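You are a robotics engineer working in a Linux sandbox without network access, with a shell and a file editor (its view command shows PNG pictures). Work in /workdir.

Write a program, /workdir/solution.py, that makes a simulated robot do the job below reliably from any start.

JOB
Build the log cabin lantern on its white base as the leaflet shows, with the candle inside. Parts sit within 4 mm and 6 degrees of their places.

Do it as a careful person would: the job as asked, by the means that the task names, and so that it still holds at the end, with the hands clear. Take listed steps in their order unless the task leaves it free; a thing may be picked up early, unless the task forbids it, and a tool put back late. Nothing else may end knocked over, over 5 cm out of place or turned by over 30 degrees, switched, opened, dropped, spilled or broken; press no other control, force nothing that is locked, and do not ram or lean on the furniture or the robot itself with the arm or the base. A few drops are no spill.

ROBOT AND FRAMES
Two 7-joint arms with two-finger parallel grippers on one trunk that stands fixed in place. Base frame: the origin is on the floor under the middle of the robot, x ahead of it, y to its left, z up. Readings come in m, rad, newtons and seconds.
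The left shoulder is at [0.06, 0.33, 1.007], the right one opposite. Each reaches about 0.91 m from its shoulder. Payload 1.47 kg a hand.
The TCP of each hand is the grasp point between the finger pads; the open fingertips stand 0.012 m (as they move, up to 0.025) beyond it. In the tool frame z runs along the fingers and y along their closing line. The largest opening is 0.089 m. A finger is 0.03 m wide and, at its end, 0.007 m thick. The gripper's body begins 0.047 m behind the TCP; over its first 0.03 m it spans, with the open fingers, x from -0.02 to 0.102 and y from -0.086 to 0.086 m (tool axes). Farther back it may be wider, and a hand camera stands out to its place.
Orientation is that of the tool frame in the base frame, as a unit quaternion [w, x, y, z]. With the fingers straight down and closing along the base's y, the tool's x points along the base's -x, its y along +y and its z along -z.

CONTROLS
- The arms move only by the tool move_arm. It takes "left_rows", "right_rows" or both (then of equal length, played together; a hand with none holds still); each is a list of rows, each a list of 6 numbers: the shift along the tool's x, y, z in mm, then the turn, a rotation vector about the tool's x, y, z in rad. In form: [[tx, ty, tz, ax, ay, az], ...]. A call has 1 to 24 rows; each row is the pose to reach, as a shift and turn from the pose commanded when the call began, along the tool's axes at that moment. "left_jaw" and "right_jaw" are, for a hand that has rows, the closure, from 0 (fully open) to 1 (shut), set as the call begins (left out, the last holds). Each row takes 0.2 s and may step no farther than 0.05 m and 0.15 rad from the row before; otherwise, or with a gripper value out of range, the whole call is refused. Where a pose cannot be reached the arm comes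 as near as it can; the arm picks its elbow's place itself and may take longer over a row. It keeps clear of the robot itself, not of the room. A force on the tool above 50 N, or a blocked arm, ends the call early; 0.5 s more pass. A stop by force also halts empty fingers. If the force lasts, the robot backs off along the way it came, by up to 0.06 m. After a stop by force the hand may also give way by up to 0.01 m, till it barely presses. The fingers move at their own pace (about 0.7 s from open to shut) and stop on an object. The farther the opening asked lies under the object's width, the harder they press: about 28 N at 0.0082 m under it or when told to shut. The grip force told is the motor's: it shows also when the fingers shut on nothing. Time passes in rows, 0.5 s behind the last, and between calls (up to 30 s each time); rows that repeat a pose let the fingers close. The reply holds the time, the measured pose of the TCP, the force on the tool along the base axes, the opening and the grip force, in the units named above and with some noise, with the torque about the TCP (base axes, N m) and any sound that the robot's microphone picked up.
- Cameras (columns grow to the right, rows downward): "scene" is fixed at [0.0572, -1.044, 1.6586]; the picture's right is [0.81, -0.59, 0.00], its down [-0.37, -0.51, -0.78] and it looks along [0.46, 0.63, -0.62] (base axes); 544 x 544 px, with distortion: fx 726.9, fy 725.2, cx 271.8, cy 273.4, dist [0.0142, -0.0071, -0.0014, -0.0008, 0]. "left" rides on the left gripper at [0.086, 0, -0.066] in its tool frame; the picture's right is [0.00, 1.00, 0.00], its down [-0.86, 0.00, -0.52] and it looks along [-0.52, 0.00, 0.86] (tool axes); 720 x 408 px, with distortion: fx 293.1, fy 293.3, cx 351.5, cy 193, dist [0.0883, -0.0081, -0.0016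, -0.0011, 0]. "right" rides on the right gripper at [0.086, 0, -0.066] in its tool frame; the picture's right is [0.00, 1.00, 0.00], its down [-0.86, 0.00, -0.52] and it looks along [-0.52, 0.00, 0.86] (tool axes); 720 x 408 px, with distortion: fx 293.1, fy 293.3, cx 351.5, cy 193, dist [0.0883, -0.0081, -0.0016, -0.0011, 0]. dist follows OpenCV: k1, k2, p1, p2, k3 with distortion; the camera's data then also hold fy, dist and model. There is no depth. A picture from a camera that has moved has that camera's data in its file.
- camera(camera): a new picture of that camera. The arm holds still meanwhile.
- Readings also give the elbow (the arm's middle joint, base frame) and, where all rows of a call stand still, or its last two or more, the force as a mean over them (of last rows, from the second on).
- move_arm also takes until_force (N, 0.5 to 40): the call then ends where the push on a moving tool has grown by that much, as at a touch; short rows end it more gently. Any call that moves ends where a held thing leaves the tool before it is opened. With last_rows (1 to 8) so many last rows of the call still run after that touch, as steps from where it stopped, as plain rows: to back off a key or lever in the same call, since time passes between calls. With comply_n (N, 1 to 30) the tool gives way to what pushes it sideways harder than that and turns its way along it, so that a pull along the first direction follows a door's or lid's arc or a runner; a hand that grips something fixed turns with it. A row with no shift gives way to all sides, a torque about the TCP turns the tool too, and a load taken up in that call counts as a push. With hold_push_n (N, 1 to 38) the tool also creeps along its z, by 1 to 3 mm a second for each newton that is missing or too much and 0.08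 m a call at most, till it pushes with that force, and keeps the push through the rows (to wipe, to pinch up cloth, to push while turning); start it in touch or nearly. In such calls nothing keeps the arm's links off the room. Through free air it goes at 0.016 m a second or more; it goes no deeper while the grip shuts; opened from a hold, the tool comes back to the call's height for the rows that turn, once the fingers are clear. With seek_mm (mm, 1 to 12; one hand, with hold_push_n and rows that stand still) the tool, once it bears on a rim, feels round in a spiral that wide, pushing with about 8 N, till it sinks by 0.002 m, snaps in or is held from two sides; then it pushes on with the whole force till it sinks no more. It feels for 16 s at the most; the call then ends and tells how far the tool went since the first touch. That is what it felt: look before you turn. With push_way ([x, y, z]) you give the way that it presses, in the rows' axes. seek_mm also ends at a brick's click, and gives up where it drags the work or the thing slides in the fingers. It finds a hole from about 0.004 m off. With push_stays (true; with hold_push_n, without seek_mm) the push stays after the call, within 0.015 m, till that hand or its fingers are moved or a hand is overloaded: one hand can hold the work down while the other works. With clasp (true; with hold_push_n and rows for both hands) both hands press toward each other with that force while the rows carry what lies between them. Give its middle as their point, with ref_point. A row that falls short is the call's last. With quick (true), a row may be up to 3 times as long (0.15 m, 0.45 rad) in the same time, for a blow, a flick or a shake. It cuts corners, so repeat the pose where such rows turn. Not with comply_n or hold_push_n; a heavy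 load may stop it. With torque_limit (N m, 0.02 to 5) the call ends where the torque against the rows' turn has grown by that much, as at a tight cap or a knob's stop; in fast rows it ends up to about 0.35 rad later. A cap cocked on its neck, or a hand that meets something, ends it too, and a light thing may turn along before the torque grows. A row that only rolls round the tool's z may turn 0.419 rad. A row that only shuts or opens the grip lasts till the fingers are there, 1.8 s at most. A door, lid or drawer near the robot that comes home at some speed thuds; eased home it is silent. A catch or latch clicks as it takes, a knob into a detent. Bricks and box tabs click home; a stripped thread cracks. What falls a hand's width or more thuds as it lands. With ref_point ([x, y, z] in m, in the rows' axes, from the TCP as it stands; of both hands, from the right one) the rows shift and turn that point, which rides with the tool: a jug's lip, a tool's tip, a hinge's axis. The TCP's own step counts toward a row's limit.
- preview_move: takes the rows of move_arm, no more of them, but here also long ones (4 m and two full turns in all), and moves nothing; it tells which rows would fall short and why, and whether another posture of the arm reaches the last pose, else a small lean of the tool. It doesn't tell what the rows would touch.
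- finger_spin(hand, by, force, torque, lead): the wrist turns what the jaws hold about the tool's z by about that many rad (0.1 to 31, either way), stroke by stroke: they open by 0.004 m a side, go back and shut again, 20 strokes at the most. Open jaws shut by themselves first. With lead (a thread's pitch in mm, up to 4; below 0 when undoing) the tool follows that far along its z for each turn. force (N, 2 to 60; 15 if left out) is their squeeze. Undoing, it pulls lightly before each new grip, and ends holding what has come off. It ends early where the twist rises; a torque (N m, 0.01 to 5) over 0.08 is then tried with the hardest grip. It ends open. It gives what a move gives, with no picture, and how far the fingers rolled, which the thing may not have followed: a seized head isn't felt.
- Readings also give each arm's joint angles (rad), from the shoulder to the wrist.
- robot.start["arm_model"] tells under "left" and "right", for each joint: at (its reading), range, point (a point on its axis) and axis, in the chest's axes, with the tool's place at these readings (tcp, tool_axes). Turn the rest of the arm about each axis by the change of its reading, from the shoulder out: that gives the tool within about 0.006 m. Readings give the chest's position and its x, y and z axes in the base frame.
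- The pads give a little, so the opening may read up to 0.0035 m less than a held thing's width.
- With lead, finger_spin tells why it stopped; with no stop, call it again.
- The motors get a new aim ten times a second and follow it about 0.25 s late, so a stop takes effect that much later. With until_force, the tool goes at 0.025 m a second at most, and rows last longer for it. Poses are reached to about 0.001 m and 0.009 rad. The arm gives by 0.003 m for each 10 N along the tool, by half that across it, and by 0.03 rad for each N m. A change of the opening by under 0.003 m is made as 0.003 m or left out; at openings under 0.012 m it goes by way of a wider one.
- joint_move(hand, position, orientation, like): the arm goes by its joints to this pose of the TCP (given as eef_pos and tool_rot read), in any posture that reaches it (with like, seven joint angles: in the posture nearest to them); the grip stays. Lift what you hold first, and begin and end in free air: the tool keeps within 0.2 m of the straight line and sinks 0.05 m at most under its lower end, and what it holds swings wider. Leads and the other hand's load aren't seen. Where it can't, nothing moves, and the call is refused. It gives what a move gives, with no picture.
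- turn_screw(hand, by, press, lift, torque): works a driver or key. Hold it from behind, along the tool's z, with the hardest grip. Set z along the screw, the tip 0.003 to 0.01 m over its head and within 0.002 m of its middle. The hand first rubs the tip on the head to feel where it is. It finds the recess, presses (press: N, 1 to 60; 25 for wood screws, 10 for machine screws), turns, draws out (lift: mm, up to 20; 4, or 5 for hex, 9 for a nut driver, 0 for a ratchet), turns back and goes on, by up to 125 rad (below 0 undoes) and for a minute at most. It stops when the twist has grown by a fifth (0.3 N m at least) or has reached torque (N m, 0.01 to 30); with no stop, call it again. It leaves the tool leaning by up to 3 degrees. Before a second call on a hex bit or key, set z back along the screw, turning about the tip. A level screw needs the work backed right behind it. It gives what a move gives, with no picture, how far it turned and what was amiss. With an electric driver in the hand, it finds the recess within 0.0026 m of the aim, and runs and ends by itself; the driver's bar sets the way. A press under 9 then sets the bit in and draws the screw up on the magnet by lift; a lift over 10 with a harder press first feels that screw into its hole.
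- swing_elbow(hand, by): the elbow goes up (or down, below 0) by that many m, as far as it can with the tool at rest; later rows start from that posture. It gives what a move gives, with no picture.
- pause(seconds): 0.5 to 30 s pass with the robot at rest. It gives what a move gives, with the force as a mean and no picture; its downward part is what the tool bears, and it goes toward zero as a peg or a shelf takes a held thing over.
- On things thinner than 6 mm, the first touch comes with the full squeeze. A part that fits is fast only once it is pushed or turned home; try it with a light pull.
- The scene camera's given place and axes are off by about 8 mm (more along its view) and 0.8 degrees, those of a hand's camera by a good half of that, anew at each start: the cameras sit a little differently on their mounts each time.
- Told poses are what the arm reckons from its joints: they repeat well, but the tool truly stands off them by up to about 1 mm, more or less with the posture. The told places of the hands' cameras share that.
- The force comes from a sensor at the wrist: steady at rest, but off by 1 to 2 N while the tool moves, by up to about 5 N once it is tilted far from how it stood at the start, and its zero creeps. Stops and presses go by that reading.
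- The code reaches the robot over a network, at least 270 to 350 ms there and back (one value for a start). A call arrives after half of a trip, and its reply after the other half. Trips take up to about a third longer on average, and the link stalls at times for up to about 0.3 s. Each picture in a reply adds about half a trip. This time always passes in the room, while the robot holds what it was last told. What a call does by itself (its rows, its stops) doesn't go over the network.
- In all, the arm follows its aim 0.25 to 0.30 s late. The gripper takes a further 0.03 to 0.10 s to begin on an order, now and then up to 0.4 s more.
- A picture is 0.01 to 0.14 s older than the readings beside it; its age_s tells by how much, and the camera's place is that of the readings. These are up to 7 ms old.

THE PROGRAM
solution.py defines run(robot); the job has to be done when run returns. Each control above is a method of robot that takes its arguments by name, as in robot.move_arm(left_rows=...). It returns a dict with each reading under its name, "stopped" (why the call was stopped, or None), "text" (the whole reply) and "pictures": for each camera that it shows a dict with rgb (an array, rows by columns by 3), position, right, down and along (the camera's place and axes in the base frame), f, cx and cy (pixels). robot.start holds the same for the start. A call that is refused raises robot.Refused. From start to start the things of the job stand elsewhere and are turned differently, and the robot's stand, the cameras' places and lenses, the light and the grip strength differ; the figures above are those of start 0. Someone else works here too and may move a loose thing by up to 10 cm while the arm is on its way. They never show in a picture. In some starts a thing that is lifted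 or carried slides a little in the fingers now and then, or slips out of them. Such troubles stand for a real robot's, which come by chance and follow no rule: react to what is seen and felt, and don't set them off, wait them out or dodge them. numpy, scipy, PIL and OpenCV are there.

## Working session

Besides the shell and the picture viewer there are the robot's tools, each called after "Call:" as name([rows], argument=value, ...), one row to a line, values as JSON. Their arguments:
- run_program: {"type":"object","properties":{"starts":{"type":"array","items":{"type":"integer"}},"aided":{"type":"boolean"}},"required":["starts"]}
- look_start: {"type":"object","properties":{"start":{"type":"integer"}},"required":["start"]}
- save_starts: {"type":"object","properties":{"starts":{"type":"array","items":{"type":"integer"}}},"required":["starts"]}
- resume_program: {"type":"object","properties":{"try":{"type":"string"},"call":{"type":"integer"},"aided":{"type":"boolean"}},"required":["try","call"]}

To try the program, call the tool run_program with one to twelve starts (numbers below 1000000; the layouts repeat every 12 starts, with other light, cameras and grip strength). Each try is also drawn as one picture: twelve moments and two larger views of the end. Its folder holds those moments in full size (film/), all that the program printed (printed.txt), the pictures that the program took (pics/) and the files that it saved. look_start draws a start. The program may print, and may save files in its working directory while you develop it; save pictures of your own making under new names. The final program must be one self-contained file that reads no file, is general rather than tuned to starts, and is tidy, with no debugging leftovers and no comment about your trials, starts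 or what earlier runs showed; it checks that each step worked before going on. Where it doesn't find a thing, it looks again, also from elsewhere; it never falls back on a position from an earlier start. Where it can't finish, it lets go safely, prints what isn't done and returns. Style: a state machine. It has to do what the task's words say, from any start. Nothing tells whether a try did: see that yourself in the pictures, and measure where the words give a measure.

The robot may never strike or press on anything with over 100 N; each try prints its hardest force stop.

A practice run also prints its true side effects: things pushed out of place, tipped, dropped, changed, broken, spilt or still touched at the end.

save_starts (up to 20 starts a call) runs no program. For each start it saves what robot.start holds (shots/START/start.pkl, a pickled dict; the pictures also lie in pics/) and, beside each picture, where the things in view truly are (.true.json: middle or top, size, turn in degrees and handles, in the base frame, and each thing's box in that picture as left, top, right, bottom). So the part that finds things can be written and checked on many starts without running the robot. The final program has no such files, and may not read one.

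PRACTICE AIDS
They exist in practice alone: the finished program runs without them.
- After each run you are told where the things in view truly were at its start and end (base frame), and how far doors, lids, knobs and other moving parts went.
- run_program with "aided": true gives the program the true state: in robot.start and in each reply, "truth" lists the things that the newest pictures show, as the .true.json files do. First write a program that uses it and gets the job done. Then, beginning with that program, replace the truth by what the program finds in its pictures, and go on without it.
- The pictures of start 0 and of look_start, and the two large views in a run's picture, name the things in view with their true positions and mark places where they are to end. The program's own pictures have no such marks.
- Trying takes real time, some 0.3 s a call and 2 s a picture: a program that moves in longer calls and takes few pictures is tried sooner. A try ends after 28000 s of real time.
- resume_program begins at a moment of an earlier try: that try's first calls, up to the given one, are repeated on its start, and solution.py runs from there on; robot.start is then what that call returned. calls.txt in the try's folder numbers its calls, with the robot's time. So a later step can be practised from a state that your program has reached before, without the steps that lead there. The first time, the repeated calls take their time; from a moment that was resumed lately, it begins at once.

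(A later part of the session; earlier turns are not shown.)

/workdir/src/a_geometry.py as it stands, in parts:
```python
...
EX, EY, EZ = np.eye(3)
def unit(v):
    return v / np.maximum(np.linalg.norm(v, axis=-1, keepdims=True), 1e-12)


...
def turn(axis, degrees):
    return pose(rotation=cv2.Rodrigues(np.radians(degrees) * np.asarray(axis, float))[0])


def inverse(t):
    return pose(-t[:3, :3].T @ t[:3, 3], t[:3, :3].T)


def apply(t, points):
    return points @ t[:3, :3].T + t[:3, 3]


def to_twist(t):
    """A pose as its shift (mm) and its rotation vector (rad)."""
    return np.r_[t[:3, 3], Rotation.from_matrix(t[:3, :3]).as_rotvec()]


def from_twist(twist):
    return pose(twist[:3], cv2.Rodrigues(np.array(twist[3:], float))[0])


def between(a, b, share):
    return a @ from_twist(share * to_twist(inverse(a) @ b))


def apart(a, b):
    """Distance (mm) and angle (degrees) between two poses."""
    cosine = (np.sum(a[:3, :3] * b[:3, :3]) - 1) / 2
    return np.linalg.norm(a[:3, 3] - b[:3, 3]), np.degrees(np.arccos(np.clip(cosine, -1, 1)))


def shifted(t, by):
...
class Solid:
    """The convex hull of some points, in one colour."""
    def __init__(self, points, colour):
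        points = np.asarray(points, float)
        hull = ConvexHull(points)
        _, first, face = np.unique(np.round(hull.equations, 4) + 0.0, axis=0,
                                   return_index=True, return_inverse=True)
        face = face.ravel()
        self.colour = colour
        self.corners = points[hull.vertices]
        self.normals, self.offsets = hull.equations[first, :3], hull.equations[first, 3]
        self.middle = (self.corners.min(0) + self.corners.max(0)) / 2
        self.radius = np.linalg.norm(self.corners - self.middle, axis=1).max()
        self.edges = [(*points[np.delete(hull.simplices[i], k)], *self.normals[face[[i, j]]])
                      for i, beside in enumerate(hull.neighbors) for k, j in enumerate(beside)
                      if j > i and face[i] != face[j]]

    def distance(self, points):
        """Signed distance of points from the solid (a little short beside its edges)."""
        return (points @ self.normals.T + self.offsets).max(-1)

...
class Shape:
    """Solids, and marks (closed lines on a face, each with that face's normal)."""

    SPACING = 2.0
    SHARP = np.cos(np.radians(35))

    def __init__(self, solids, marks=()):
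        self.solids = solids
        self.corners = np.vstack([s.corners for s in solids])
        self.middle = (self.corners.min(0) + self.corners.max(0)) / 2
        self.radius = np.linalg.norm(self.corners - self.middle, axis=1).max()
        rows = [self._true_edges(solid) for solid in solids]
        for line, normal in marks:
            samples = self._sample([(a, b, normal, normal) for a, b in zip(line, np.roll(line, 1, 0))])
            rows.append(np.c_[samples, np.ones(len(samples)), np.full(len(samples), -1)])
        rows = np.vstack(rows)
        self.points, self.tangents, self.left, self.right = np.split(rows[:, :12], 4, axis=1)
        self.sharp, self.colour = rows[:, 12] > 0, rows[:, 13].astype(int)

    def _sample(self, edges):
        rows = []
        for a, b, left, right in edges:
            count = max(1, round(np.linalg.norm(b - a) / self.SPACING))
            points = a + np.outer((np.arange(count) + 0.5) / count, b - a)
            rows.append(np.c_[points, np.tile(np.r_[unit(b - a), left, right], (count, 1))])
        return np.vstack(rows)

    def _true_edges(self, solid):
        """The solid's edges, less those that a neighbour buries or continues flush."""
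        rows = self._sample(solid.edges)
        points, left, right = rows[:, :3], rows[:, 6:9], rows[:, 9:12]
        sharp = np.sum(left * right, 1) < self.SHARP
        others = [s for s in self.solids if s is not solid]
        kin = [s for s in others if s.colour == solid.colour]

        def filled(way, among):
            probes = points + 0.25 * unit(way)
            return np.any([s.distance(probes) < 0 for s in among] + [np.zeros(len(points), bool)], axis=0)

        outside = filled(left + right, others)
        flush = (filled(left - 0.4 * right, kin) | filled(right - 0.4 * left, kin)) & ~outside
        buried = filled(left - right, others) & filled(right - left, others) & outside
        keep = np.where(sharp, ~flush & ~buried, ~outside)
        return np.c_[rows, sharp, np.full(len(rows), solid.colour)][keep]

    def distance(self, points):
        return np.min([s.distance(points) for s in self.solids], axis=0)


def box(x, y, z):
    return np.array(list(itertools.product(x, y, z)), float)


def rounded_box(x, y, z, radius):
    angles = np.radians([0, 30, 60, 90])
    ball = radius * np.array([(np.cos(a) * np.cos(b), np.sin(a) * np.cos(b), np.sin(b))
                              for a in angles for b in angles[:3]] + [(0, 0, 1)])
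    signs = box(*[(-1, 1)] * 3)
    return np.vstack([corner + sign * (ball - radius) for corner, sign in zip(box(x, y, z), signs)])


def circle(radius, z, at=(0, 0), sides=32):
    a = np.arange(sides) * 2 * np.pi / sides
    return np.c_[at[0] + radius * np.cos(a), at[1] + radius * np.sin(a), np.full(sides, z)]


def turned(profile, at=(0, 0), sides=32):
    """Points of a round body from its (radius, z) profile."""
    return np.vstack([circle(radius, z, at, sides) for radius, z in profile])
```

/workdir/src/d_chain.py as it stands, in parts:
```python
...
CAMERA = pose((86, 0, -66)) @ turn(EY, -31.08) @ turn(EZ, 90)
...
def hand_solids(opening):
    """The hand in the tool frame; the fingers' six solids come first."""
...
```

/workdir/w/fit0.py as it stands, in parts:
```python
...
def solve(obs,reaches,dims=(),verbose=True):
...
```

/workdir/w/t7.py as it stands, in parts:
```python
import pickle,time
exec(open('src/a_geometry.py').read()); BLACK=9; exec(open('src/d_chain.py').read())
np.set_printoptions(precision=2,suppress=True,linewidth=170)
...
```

```bash
cd /workdir; python3 - <<'E'
s=open('src/a_geometry.py').read()
s=s.replace('''def from_twist(twist):
    return pose(twist[:3], cv2.Rodrigues(np.array(twist[3:], float))[0])
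''','''def from_twist(twist):
    return pose(twist[:3], cv2.Rodrigues(np.array(twist[3:], float))[0])


def from_twists(twists):
    result = np.tile(np.eye(4), (len(twists), 1, 1))
    result[:, :3, :3], result[:, :3, 3] = Rotation.from_rotvec(twists[:, 3:]).as_matrix(), twists[:, :3]
    return result


def spread(shift, degrees):
    """Sizes of a twist's six parts, from mm and degrees (one number or three of each)."""
    return np.r_[np.broadcast_to(shift, 3), np.radians(np.broadcast_to(degrees, 3))]
''')
s=s.replace('''        self.edges = [(*points[np.delete(hull.simplices[i], k)], *self.normals[face[[i, j]]])
                      for i, beside in enumerate(hull.neighbors) for k, j in enumerate(beside)
                      if j > i and face[i] != face[j]]
''','''        self._points, self._hull, self._face = points, hull, face

    def edges(self):
        """Each edge's two ends and the normals of the two faces that meet there."""
        hull, face = self._hull, self._face
        return [(*self._points[np.delete(hull.simplices[i], k)], *self.normals[face[[i, j]]])
                for i, beside in enumerate(hull.neighbors) for k, j in enumerate(beside)
                if j > i and face[i] != face[j]]

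    def scatter(self, area, chance):
        """Points all over the surface, one for each such area, beside their normals."""
        a, b, c = self._points[self._hull.simplices].transpose(1, 0, 2)
        sizes = np.linalg.norm(np.cross(b - a, c - a), axis=1) / 2
        i = np.searchsorted(np.cumsum(sizes), np.arange(area / 2, sizes.sum(), area))
        u, v = np.sort(chance.random((2, len(i), 1)), axis=0)
        return np.c_[u * a[i] + (v - u) * b[i] + (1 - v) * c[i], self.normals[self._face[i]]]
''')
s=s.replace("self._sample(solid.edges)","self._sample(solid.edges())")
s=s.replace('''        rows = np.vstack(rows)
        self.points, self.tangents, self.left, self.right = np.split(rows[:, :12], 4, axis=1)
        self.sharp, self.colour = rows[:, 12] > 0, rows[:, 13].astype(int)
''','''        chance = np.random.default_rng(0)
        rows = chance.permutation(np.vstack(rows))
        self.points, self.tangents, self.left, self.right = np.split(rows[:, :12], 4, axis=1)
        self.sharp = rows[:, 12] > 0
        rows = []
        for solid in solids:
            skin = solid.scatter(max(3, self.radius / 10), chance)
            bare = self.distance(skin[:, :3] + 0.3 * skin[:, 3:]) > 0.1
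            rows.append(np.c_[skin, np.full(len(skin), solid.colour)][bare])
        rows = chance.permutation(np.vstack(rows))
        self.skin, self.facing, self.colours = rows[:, :3], rows[:, 3:6], rows[:, 6].astype(int)
        self.colour = np.bincount(self.colours).argmax()
        self.cloud = np.vstack([self.corners, self.points[self.sharp][::2], self.skin[::2]])
''')
s=s.replace("rows.append(np.c_[samples, np.ones(len(samples)), np.full(len(samples), -1)])","rows.append(np.c_[samples, np.ones(len(samples))])")
s=s.replace("return np.c_[rows, sharp, np.full(len(rows), solid.colour)][keep]","return np.c_[rows, sharp][keep]")
s=s.replace('''    """Solids, and marks (closed lines on a face, each with that face's normal)."""''','''    """Solids, and marks (closed lines on a face, each with that face's normal).

    Its edge points and skin points are shuffled, so the first few of them are a fair sample.
    """''')
s+='''

def prism(profile, half):
    """Points of a slab with this (x, z) profile."""
    return np.array([(x, y, z) for x, z in profile for y in (-half, half)], float)
'''
open('src/a_geometry.py','w').write(s)
E
cat > src/b_parts.py <<'E'


# --------------------------------------------------------------------------------------
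# The kit. A part's frame lies at the middle of its underside, x along its length, z up
# --------------------------------------------------------------------------------------

MAT, WHITE, PALE, DARK, RED, GREEN, CREAM, GREY, GOLD, BLACK = range(10)

COURSE = 10.8
LOG_RADIUS = 11.4
CABIN = pose((-25, 0, 16))


def log_solids(length, notches, colour, place, low=-COURSE, high=COURSE):
    cuts = [-length / 2, *(n + side * 12.15 for n in (-notches, notches) for side in (-1, 1)), length / 2]
    solids = []
    for i, ends in enumerate(zip(cuts, cuts[1:])):
        bottom, top = (max(low, -COURSE / 2), COURSE / 2) if i % 2 else (low, high)
        angles = np.linspace(*np.arcsin(np.array([bottom, top]) / LOG_RADIUS), int((top - bottom) / 1.6) + 2)
        points = [(x, side * LOG_RADIUS * np.cos(a), LOG_RADIUS * np.sin(a))
                  for x in ends for side in (-1, 1) for a in angles]
        solids.append(Solid(apply(place, np.array(points)), colour))
    return solids


def peg(at, z):
    return Solid(turned([(4, z), (4, z + 12), (2.5, z + 14)], at, 16), PALE)


def base_shape():
    solids = [Solid(rounded_box((-145, 145), (-84.8, 84.8), (0, 16), 3), WHITE),
              Solid(apply(CABIN, turned([(23.1, 0), (23.1, 4.8)])), GOLD)]
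    for side in (-1, 1):
        solids += log_solids(150, 50, DARK, CABIN @ pose((70 * side, 0, 0)) @ turn(EZ, 90), 0, 10.5)
        solids.append(peg((115, 48 * side), 16))
    return Shape(solids, [(apply(CABIN, circle(20.6, 4.8)), EZ)])


def gable_shape():
    profiles = [[(-37.75, 0), (37.75, 0), (-37.75, 5.4), (37.75, 5.4)],
                [(-9.6, 5.4), (9.6, 5.4), (-9.6, 54.6), (9.6, 54.6)]]
    for half in ([(62.25, 0), (86, 0), (62.25, 5.4), (86, 5.4)],
                 [(9.6, 5.4), (80, 5.4), (80, 20.5), (9.6, 66.3)],
                 [(80, 5.4), (86, 5.4), (86, 24.8), (83.3, 26.4), (80, 20.5)]):
        profiles += [half, [(-x, z) for x, z in half]]
    window = np.array([(-13.1, 0, 17.3), (13.1, 0, 17.3), (13.1, 0, 43.5), (-13.1, 0, 43.5)])
    return Shape([Solid(prism(profile, 11.1), RED) for profile in profiles],
                 [(window + 11.1 * side * EY, side * EY) for side in (-1, 1)])


def ridge_shape():
    blocks = [box((-97.8, 97.8), (-9, 9), (3.2, 25.3))]
    blocks += [box(x, (-9, 9), (0, 3.2)) for x in ((-97.8, -82.5), (-57.5, 57.5), (82.5, 97.8))]
    return Shape([Solid(block, DARK) for block in blocks] + [peg((0, 0), 25.3)])


def board_shape():
    cleat = prism([(46, 0), (56.5, 0), (57.5, 7.1), (46, 7.1)], 22)
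    return Shape([Solid(box((-99.9, 99.9), (-40.2, 40.2), (7.1, 12.7)), GREEN),
                  Solid(rounded_box((-69.8, 69.8), (-7, 7), (10.7, 23), 1.5), WHITE),
                  Solid(cleat, PALE), Solid(cleat * [-1, 1, 1], PALE)])


def tree_shape():
    tiers = ([(21, 16), (21, 25), (14, 32)], [(14, 32), (17, 36), (17, 45), (11, 53)],
             [(11, 53), (13, 56), (13, 63), (1.2, 82)])
    return Shape([Solid(turned([(13, 0), (13, 16)]), DARK)] + [Solid(turned(tier), GREEN) for tier in tiers])


def leaflet_shape():
    sheet = apply(turn(EY, 30), box((0, 3), (-210, 210), (0, 297)))
    return Shape([Solid(sheet, CREAM), Solid(box((5, 150), (-210, 210), (0, 3)), CREAM)])


@lru_cache(maxsize=None)
def shape_of(kind):
    axis = pose((0, 0, COURSE))
    return {
        "base": base_shape, "gable": gable_shape, "ridge": ridge_shape, "board": board_shape,
        "tree": tree_shape, "leaflet": leaflet_shape,
        "dark log": lambda: Shape(log_solids(189.8, 70, DARK, axis)),
        "pale log": lambda: Shape(log_solids(189.8, 70, PALE, axis)),
        "short log": lambda: Shape(log_solids(149.8, 50, PALE, axis)),
        "candle": lambda: Shape([Solid(turned([(19, 0), (19, 18)]), CREAM),
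                                 Solid(turned([(2, 18), (4.5, 24), (1, 36)], sides=12), GOLD)]),
        "chimney": lambda: Shape([Solid(turned([(12, 0), (12, 30)]), GREY),
                                  Solid(turned([(14.3, 30), (14.3, 36)]), GREY)], [(circle(7, 36), EZ)]),
    }[kind]()


class Guess:
    """A pose that pictures can improve, kept relative to whatever carries it."""

    def __init__(self, local=np.eye(4), carrier=None):
        self.local, self.carrier = local, carrier

    @property
    def pose(self):
        return self.local if self.carrier is None else self.carrier.pose @ self.local

    def put(self, place):
        self.local = place if self.carrier is None else inverse(self.carrier.pose) @ place

    def ride(self, carrier):
        place, self.carrier = self.pose, carrier
        self.put(place)


class Thing(Guess):
    def __init__(self, kind, place):
        super().__init__(place)
        self.kind, self.shape = kind, shape_of(kind)

    @property
    def middle(self):
        return apply(self.pose, self.shape.middle)
E
cat > src/e_picture.py <<'E'


# --------------------------------------------------------------------------------------
# Pictures, and fitting the parts' edges to them
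# --------------------------------------------------------------------------------------


@lru_cache(maxsize=None)
def pixel_rays(lens, height, width):
    """The rays of every second pixel, in the camera's frame, with z = 1."""
    fx, fy, cx, cy, *distortion = lens
    grid = np.mgrid[0:height:2, 0:width:2][::-1].reshape(2, -1).T.astype(float)
    flat = cv2.undistortPoints(grid[:, None], np.array([[fx, 0, cx], [0, fy, cy], [0, 0, 1]]),
                               np.array(distortion))[:, 0]
    return np.c_[flat, np.ones(len(flat))].reshape((height + 1) // 2, -1, 3)


class Picture:
    """A hand camera's picture. `robot` lists (pose, solids) of the robot's parts that may show in it."""

    def __init__(self, data, mount, robot):
        self.smooth = cv2.GaussianBlur(data["rgb"].astype(np.float32), (0, 0), 0.6)
        self.size = self.smooth.shape[:2]
        self.lens = (data["f"], data.get("fy", data["f"]), data["cx"], data["cy"], *data.get("dist", [0] * 5))
        u, _, v = np.linalg.svd(np.c_[data["right"], data["down"], data["along"]])
        self.slack = Guess(carrier=Guess(pose(1000 * np.array(data["position"]), u @ v)))
        self.mount, self.robot = mount, robot
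        self.odds = None

    @property
    def pose(self):
        return self.slack.pose @ self.mount.local

    @property
    def rays(self):
        return pixel_rays(self.lens, *self.size)

    def project(self, points):
        """Pixels of points given in the camera's frame, and which of them are in view."""
        fx, fy, cx, cy, k1, k2, p1, p2, k3 = self.lens
        depth = np.maximum(points[..., 2], 1)
        x, y = points[..., 0] / depth, points[..., 1] / depth
        r = np.minimum(x * x + y * y, 4)
        gain = 1 + r * (k1 + r * (k2 + r * k3))
        u = fx * (x * gain + 2 * p1 * x * y + p2 * (r + 2 * x * x)) + cx
        v = fy * (y * gain + 2 * p2 * x * y + p1 * (r + 2 * y * y)) + cy
        inside = (depth > 20) & (u > 3) & (u < self.size[1] - 4) & (v > 3) & (v < self.size[0] - 4)
        return np.stack([u, v], -1), inside

    def pixels(self, points):
        return self.project(apply(inverse(self.pose), points))

    def _solids(self, things):
        """Each solid that can hide something, with its pose in the camera's frame and a margin."""
        into = inverse(self.pose)
        for place, solids, margin in ([(*part, 2.0) for part in self.robot]
                                      + [(t.pose, t.shape.solids, -0.08) for t in things]):
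            for solid in solids:
                yield solid, into @ place, margin

    def hidden(self, points, things):
        points = apply(inverse(self.pose), points)
        lengths, ways = np.linalg.norm(points, axis=1), unit(points)
        result = np.zeros(len(points), bool)
        for solid, place, margin in self._solids(things):
            middle = apply(place, solid.middle)
            near = np.flatnonzero(~result & (middle @ middle - (ways @ middle) ** 2 < (solid.radius + 3) ** 2))
            if len(near):
                entry = solid.entry(inverse(place)[:3, 3], ways[near] @ place[:3, :3], margin)
                result[near] = entry < lengths[near] - 0.3
        return result

    def render(self, things):
        """Depth and colour of what is known, at every second pixel."""
        depth, colour = np.full(self.rays.shape[:2], np.inf), np.full(self.rays.shape[:2], MAT)
        for solid, place, margin in self._solids(things):
            corners = apply(place, solid.corners)
            if corners[:, 2].max() < 10:
                continue
            outline = self.project(corners)[0] / 2
            low, high = (np.clip(v, 0, 9999).astype(int) for v in (outline.min(0) - 9, outline.max(0) + 10))
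            window = np.s_[low[1]:high[1], low[0]:high[0]]
            rays = self.rays[window]
            if rays.size:
                entry = solid.entry(inverse(place)[:3, 3], rays.reshape(-1, 3) @ place[:3, :3],
                                    max(margin, 1.0)).reshape(rays.shape[:2])
                colour[window][entry < depth[window]] = solid.colour
                depth[window] = np.minimum(depth[window], entry)
        return depth, colour

    def outlines(self, things, others=()):
        """For each thing, the indices of its edge points that should show."""
        found = []
        for thing in things:
            shape = thing.shape
            way = apply(inverse(thing.pose), self.pose[:3, 3]) - shape.points
            left, right = np.sum(way * shape.left, 1), np.sum(way * shape.right, 1)
            index = np.flatnonzero((left * right < 0) | (shape.sharp & (left > 0) & (right > 0)))
            found.append(index[self.pixels(apply(thing.pose, shape.points[index]))[1]])
        points = np.vstack([apply(t.pose, t.shape.points[i]) for t, i in zip(things, found)])
        hidden = self.hidden(points, [*things, *(t for t in others if t not in things)])
        return [i[~h] for i, h in zip(found, np.split(hidden, np.cumsum([len(i) for i in found])))]

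    def match(self, thing, index, reach):
        """Looks across each edge point for the picture's edge.

        Gives the points, how their pixels move across the edge per mm, the offsets found and weights.
        """
        place = thing.pose
        points = apply(place, thing.shape.points[index])
        pixels = self.pixels(points)[0]
        slopes = np.stack([self.pixels(points + 0.1 * axis)[0] - pixels for axis in np.eye(3)], 2) / 0.1
        along = np.einsum("nij,nj->ni", slopes, thing.shape.tangents[index] @ place[:3, :3].T)
        length, along = np.linalg.norm(along, axis=1), unit(along)
        across = along[:, ::-1] * [1, -1]
        steps = np.arange(-reach - 1, reach + 1.01, 0.5)
        line = pixels[:, None] + steps[:, None] * across[:, None]
        profile = sum(cv2.remap(self.smooth, (line + k * along[:, None]).astype(np.float32), None,
                                cv2.INTER_CUBIC, borderMode=cv2.BORDER_REPLICATE) for k in (-1, 0, 1)) / 3
        contrast, steps = np.linalg.norm(profile[:, 2:] - profile[:, :-2], axis=2), steps[2:-2]
        before, here, after = contrast[:, :-2], contrast[:, 1:-1], contrast[:, 2:]
        peaks = np.where((here >= before) & (here > after), np.sqrt(here), 0) * np.exp(-1.2 * (steps / reach) ** 2)
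        best = np.arange(len(index)), peaks.argmax(1)
        bow = np.minimum(before[best] - 2 * here[best] + after[best], -1e-6)
        offsets = steps[best[1]] + 0.25 * np.clip((before[best] - after[best]) / bow, -1, 1)
        weights = np.clip((here[best] - 4) / 10, 0, 1) * (peaks[best] > 0) * np.minimum(1, length / 1.5)
        return points, np.einsum("ni,nij->nj", across, slopes), offsets, weights


def leverage(frame, points, slopes):
    """How pixels move with a twist of the frame that carries the points."""
    slopes = slopes @ frame[:3, :3]
    return np.c_[slopes, np.cross(apply(inverse(frame), points), slopes)]


def fit(pictures, things, free, reaches=(5, 3, 2, 1.5, 1.5), others=()):
    """Moves the guesses in `free`, each within about its spread, till the things' edges lie on
    the pictures' edges. Gives the doubt that is left of each one, as a spread."""
    columns = {guess: 6 * i + np.arange(6) for i, guess in enumerate(free)}
    origins = {guess: inverse(guess.local) for guess in free}
    prior = np.concatenate(list(free.values())) ** -2.0
    for turn_number, reach in enumerate(reaches):
        if turn_number % 3 == 0:
            outlines = [picture.outlines(things, others) for picture in pictures]
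        normal = np.diag(prior)
        pull = -prior * np.concatenate([to_twist(origins[guess] @ guess.local) for guess in free])
        for picture, indices in zip(pictures, outlines):
            for thing, index in zip(things, indices):
                frames = [(guess, frame, sign) for guess, frame, sign in (
                    (thing, thing.pose, 1), (thing.carrier, (thing.carrier or thing).pose, 1),
                    (picture.slack, picture.slack.pose, -1), (picture.mount, picture.pose, -1)) if guess in free]
                if len(index) < 5 or not frames:
                    continue
                points, slopes, offsets, weights = picture.match(thing, index, reach)
                weights = weights / (1 + (offsets / (0.3 * reach)) ** 2)
                rows = np.hstack([sign * leverage(frame, points, slopes) for _, frame, sign in frames])
                used = np.concatenate([columns[guess] for guess, _, _ in frames])
                normal[np.ix_(used, used)] += rows.T @ (rows * weights[:, None])
                pull[used] += rows.T @ (weights * offsets)
        step = np.linalg.solve(normal, pull)
        for guess in free:
            guess.local = guess.local @ from_twist(step[columns[guess]])
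    doubt = np.sqrt(np.diag(np.linalg.inv(normal)))
    return {guess: doubt[columns[guess]] for guess in free}
E
cat > w/dev.py <<'E'
import json,glob,os,pickle,time,re,sys
for f in sorted(glob.glob('/workdir/src/*.py')): exec(compile(open(f).read(),f,'exec'))
np.set_printoptions(precision=2,suppress=True,linewidth=170)
def load(f,mounts,opening=88.8):
    f=f.replace('.png','')
    d=json.load(open(f+'.json')); d['rgb']=cv2.imread(f+'.png')[:,:,::-1].copy()
    p=Picture(d,mounts['left' if 'left' in f else 'right'],[]); p.name=f; p.rgb=d['rgb']
    p.robot=[(p.slack.pose@inverse(CAMERA),hand_solids(round(opening))[:6])]
    return p
def draw(p,things,f=1,crop=None,gamma=0.8):
    im=cv2.resize((255*(p.rgb[:,:,::-1]/255.)**gamma).astype(np.uint8),None,fx=f,fy=f,interpolation=cv2.INTER_CUBIC)
    if things:
      for t,i in zip(things,p.outlines(things)):
        for u in p.pixels(apply(t.pose,t.shape.points[i]))[0]:
            x,y=np.round((u+.5)*f-.5).astype(int); im[y:y+1+(f>1.5),x:x+1+(f>1.5)]=(255,255,0)
    if crop: im=im[int(crop[2]*f):int(crop[3]*f),int(crop[0]*f):int(crop[1]*f)]
    return im
def sheet(ims,out='/workdir/w/a.png',w=1440):
    rows=[[]]
    for im in ims:
        if rows[-1] and sum(r.shape[1] for r in rows[-1])+im.shape[1]>w: rows.append([])
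        rows[-1].append(im)
    R=[]
    for row in rows:
        o=np.zeros((max(r.shape[0] for r in row),w,3),np.uint8); x=0
        for r in row: o[:r.shape[0],x:x+r.shape[1]]=r[:,:w]; x+=r.shape[1]
        R.append(o)
    cv2.imwrite(out,np.vstack(R))
NAMES={'cabin base':'base','battery candle':'candle','long dark log':'dark log','long pale log':'pale log','short log':'short log','gable':'gable','ridge beam':'ridge','roof board':'board'}
def P(x,y,yaw,z=740): return pose((x,y,z))@turn(EZ,yaw)
def truth(k):
    out=[]
    for f in sorted(glob.glob('/workdir/shots/%d/pics/*.true.json'%(k%12))):
        for t in json.load(open(f))['things']:
            if t['name'] not in NAMES: continue
            c=1000*np.array(t['centre'])
            if not any(np.hypot(*(o.pose[:2,3]-c[:2]))<3 for o in out): out.append(Thing(NAMES[t['name']],P(c[0],c[1],t['yaw'])))
    return out
def survey_pics(k):
    M={h:Guess() for h in('left','right')}
    return [load(f,M) for f in sorted(glob.glob('/workdir/runs/010_start%d/pics/*.png'%k)) if 'scene' not in f],M
E
cat > w/t8.py <<'E'
exec(open('/workdir/w/dev.py').read())
out={}
for k in range(12,24):
    t0=time.time(); V,M=survey_pics(k); B=truth(k)
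    free={m:spread(4,.5) for m in M.values()}
    fit(V,B,free,(14,12,10,8,6,5))
    free.update({v.slack:spread(.5,.06) for v in V}); free.update({b:spread((2,2,.05),(.02,.02,2)) for b in B})
    d=fit(V,B,free,(5,4,3,2,1.5,1.5))
    T=truth(k); e=np.array([to_twist(inverse(a.pose)@b.pose) for a,b in zip(T,B)])
    res=np.concatenate([(lambda m:np.abs(m[2][m[3]>.3]))(v.match(b,i,2)) for v in V for b,i in zip(B,v.outlines(B)) if len(i)>5])
    print(k,len(B),'t%.1f'%(time.time()-t0),*[to_twist(m.local)*[1,1,1,57,57,57] for m in M.values()],'maxerr',np.abs(e[:,:2]).max().round(1),'res',np.median(res).round(2),'doubt',d[M['left']]*[1,1,1,57,57,57])
    out[k]=({h:M[h].local for h in M},[v.slack.local for v in V],[(b.kind,b.pose) for b in B])
pickle.dump(out,open('w/sur.pkl','wb'))
E
python3 w/t8.py
```

```text
12 16 t2.2 [ 2.55  1.68  0.14 -0.09  0.16  0.19] [ 1.32  1.21 -2.8   0.29 -0.15  0.23] maxerr 1.6 res 0.18 doubt [0.3  0.32 0.28 0.04 0.04 0.04]
13 16 t2.2 [ 0.16 -0.06  0.65 -0.01 -0.29  0.18] [-4.55 -1.62 -1.56  0.04 -0.46  0.13] maxerr 0.9 res 0.19 doubt [0.3  0.33 0.29 0.04 0.03 0.04]
14 16 t2.3 [-0.36  0.06 -0.4   0.32 -0.62 -0.27] [-4.12 -0.45 -1.98 -0.   -0.26  0.15] maxerr 1.2 res 0.17 doubt [0.3  0.32 0.29 0.04 0.04 0.04]
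15 16 t2.2 [ 8.76 -2.45 -0.59  0.2   0.02  0.11] [-2.95  1.01 -4.9   0.07 -0.14 -0.05] maxerr 1.6 res 0.22 doubt [0.3  0.31 0.28 0.04 0.03 0.04]
16 16 t2.2 [-0.98  0.15 -0.17 -0.5   0.49 -0.22] [ 0.26 -1.06  0.53 -0.61  0.04  0.06] maxerr 0.9 res 0.21 doubt [0.31 0.34 0.29 0.04 0.04 0.04]
17 16 t2.0 [ 2.45  0.45 -8.44 -0.21  0.18  0.01] [ 2.47 -1.89 -2.45  0.15  0.16  0.14] maxerr 0.9 res 0.18 doubt [0.31 0.34 0.29 0.04 0.04 0.04]
18 16 t2.2 [ 2.49 -5.79 10.32 -0.03 -0.08  0.66] [ 2.7  -0.74  7.17  0.29 -0.51 -0.25] maxerr 1.4 res 0.19 doubt [0.31 0.33 0.29 0.04 0.04 0.04]
19 16 t2.2 [ 1.61 -4.74 -5.19  0.18 -0.15 -0.01] [-3.47  0.43  6.57  0.42  0.02 -0.55] maxerr 1.5 res 0.18 doubt [0.3  0.31 0.29 0.04 0.03 0.04]
20 16 t2.1 [ 0.25  1.42 -3.48 -0.05 -0.41 -0.12] [ 1.8   0.38  1.93  0.36  0.01 -0.56] maxerr 0.9 res 0.27 doubt [0.31 0.33 0.29 0.04 0.04 0.04]
21 16 t2.1 [ 2.9  -1.67 -4.58 -0.09 -0.14  0.23] [ 0.41 -0.01  2.57  0.57  0.02 -0.2 ] maxerr 0.8 res 0.26 doubt [0.31 0.32 0.29 0.04 0.04 0.04]
22 16 t2.0 [-4.93 -3.66 -5.56 -0.25 -0.34 -0.36] [-1.07 -2.42  3.17 -0.44 -0.08 -0.1 ] maxerr 0.9 res 0.19 doubt [0.3  0.31 0.29 0.04 0.03 0.04]
23 16 t2.1 [-1.75 -3.94  1.97 -0.16  0.28  0.28] [ 1.57 -2.09 -1.16  0.37 -0.03 -0.05] maxerr 0.9 res 0.22 doubt [0.31 0.33 0.29 0.04 0.04 0.04]
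```

```bash
cd /workdir; cat > w/t9.py <<'E'
exec(open('/workdir/w/dev.py').read())
S=pickle.load(open('w/sur.pkl','rb'))
F={c:[] for c in range(10)}; small=[]
for k in S:
    V,M=survey_pics(k); m,sl,bs=S[k]
    for h in M: M[h].local=m[h]
    B=[Thing(*b) for b in bs]
    for v,s in zip(V,sl):
        v.slack.local=s
        depth,col=v.render(B)
        ray=v.rays@v.pose[:3,:3].T; X=v.pose[:3,3]+ray*((740-v.pose[2,3])/ray[...,2:])
        area=(X[...,0]>520)&(X[...,0]<860)&(X[...,1]>-430)&(X[...,1]<480)&(ray[...,2]<0)
        im=cv2.GaussianBlur(v.smooth,(0,0),1)[::2,::2]+4
        ref=np.median(im[area&(col==MAT)],0); L=np.log(im/ref)
        f=np.stack([L[...,0]-L[...,1],L[...,2]-L[...,1],L.mean(2)],-1)
        if v is V[3]: print(k,ref,im[col==WHITE].mean(0), np.median(im[col==PALE],0)); small.append(cv2.resize(v.rgb[:,:,::-1],(360,204),interpolation=cv2.INTER_AREA))
        for c in F:
            mk=cv2.erode(((col==c)&(area|(c!=MAT))).astype(np.uint8),np.ones((3,3)))>0
            x=f[mk]; F[c].append(x[np.random.permutation(len(x))[:300]])
im=np.full((500,1440,3),255,np.uint8)
cols=[(128,128,128),(255,200,0),(0,160,255),(30,60,110),(0,0,255),(0,160,0),(200,0,200),0,(0,220,220),(0,0,0)]
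for c in F:
    x=np.vstack(F[c])
    if not len(x): continue
    print(c,np.percentile(x,[3,50,97],axis=0).T.ravel())
    for a in x[::3]:
        cv2.circle(im,(int(250+a[0]*300),int(120-a[1]*300)),0,cols[c]); cv2.circle(im,(int(1000+(a[0]-a[1])*250),int(200-a[2]*140)),0,cols[c])
sheet([im]+small); pickle.dump(F,open('w/col.pkl','wb'))
E
python3 w/t9.py
```

```text
12 [111.96 111.81 104.28] [203.6  200.83 187.45] [187.42 144.6   87.46]
13 [99.89 98.57 91.  ] [185.73 181.08 166.91] [168.91 127.38  75.1 ]
14 [97.27 97.73 89.01] [174.62 173.58 158.4 ] [171.31 133.02  77.45]
15 [129.59 126.21 115.23] [234.66 232.09 214.54] [220.37 165.58  96.55]
16 [128.97 130.11 120.33] [230.78 230.26 217.13] [210.16 163.06  98.42]
17 [130.23 129.45 117.02] [236.7  235.62 225.99] [223.2  169.75 100.31]
18 [95.54 99.37 94.47] [189.53 195.29 185.94] [168.61 136.21  82.56]
19 [106.15 105.75  98.57] [194.59 191.65 178.08] [177.22 135.5   80.31]
20 [ 99.57 100.73  95.38] [186.18 185.63 175.3 ] [171.27 132.6   80.85]
21 [115.87 115.05 105.74] [212.84 209.41 193.72] [194.75 150.38  88.85]
22 [130.65 131.45 124.09] [231.57 230.85 224.99] [216.37 167.83 101.81]
23 [106.3  102.92  94.6 ] [194.57 186.86 171.86] [183.26 135.88  80.95]
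0 [-0.25  0.01  0.11 -0.19  0.02  0.12 -0.45  0.01  0.22]
1 [-0.01  0.03  0.12 -0.04  0.05  0.15 -0.    0.77  0.85]
2 [ 0.21  0.29  0.4  -0.6  -0.42 -0.3  -0.48  0.29  0.5 ]
3 [ 0.24  0.37  0.55 -0.42 -0.24 -0.09 -1.22 -0.22  0.11]
4 [ 0.42  0.89  1.1  -0.31 -0.17 -0.03 -1.11 -0.33  0.06]
5 [-0.34 -0.24 -0.11 -0.26 -0.2  -0.11 -0.56 -0.04  0.13]
6 [ 0.01  0.08  0.16 -0.29 -0.15 -0.06 -0.24  0.61  0.8 ]
8 [ 0.01  0.07  0.37 -0.91 -0.01  0.09 -0.03  0.62  0.8 ]
9 [-0.01  0.09  0.3  -0.29 -0.02  0.1  -1.61 -0.97  0.23]
```

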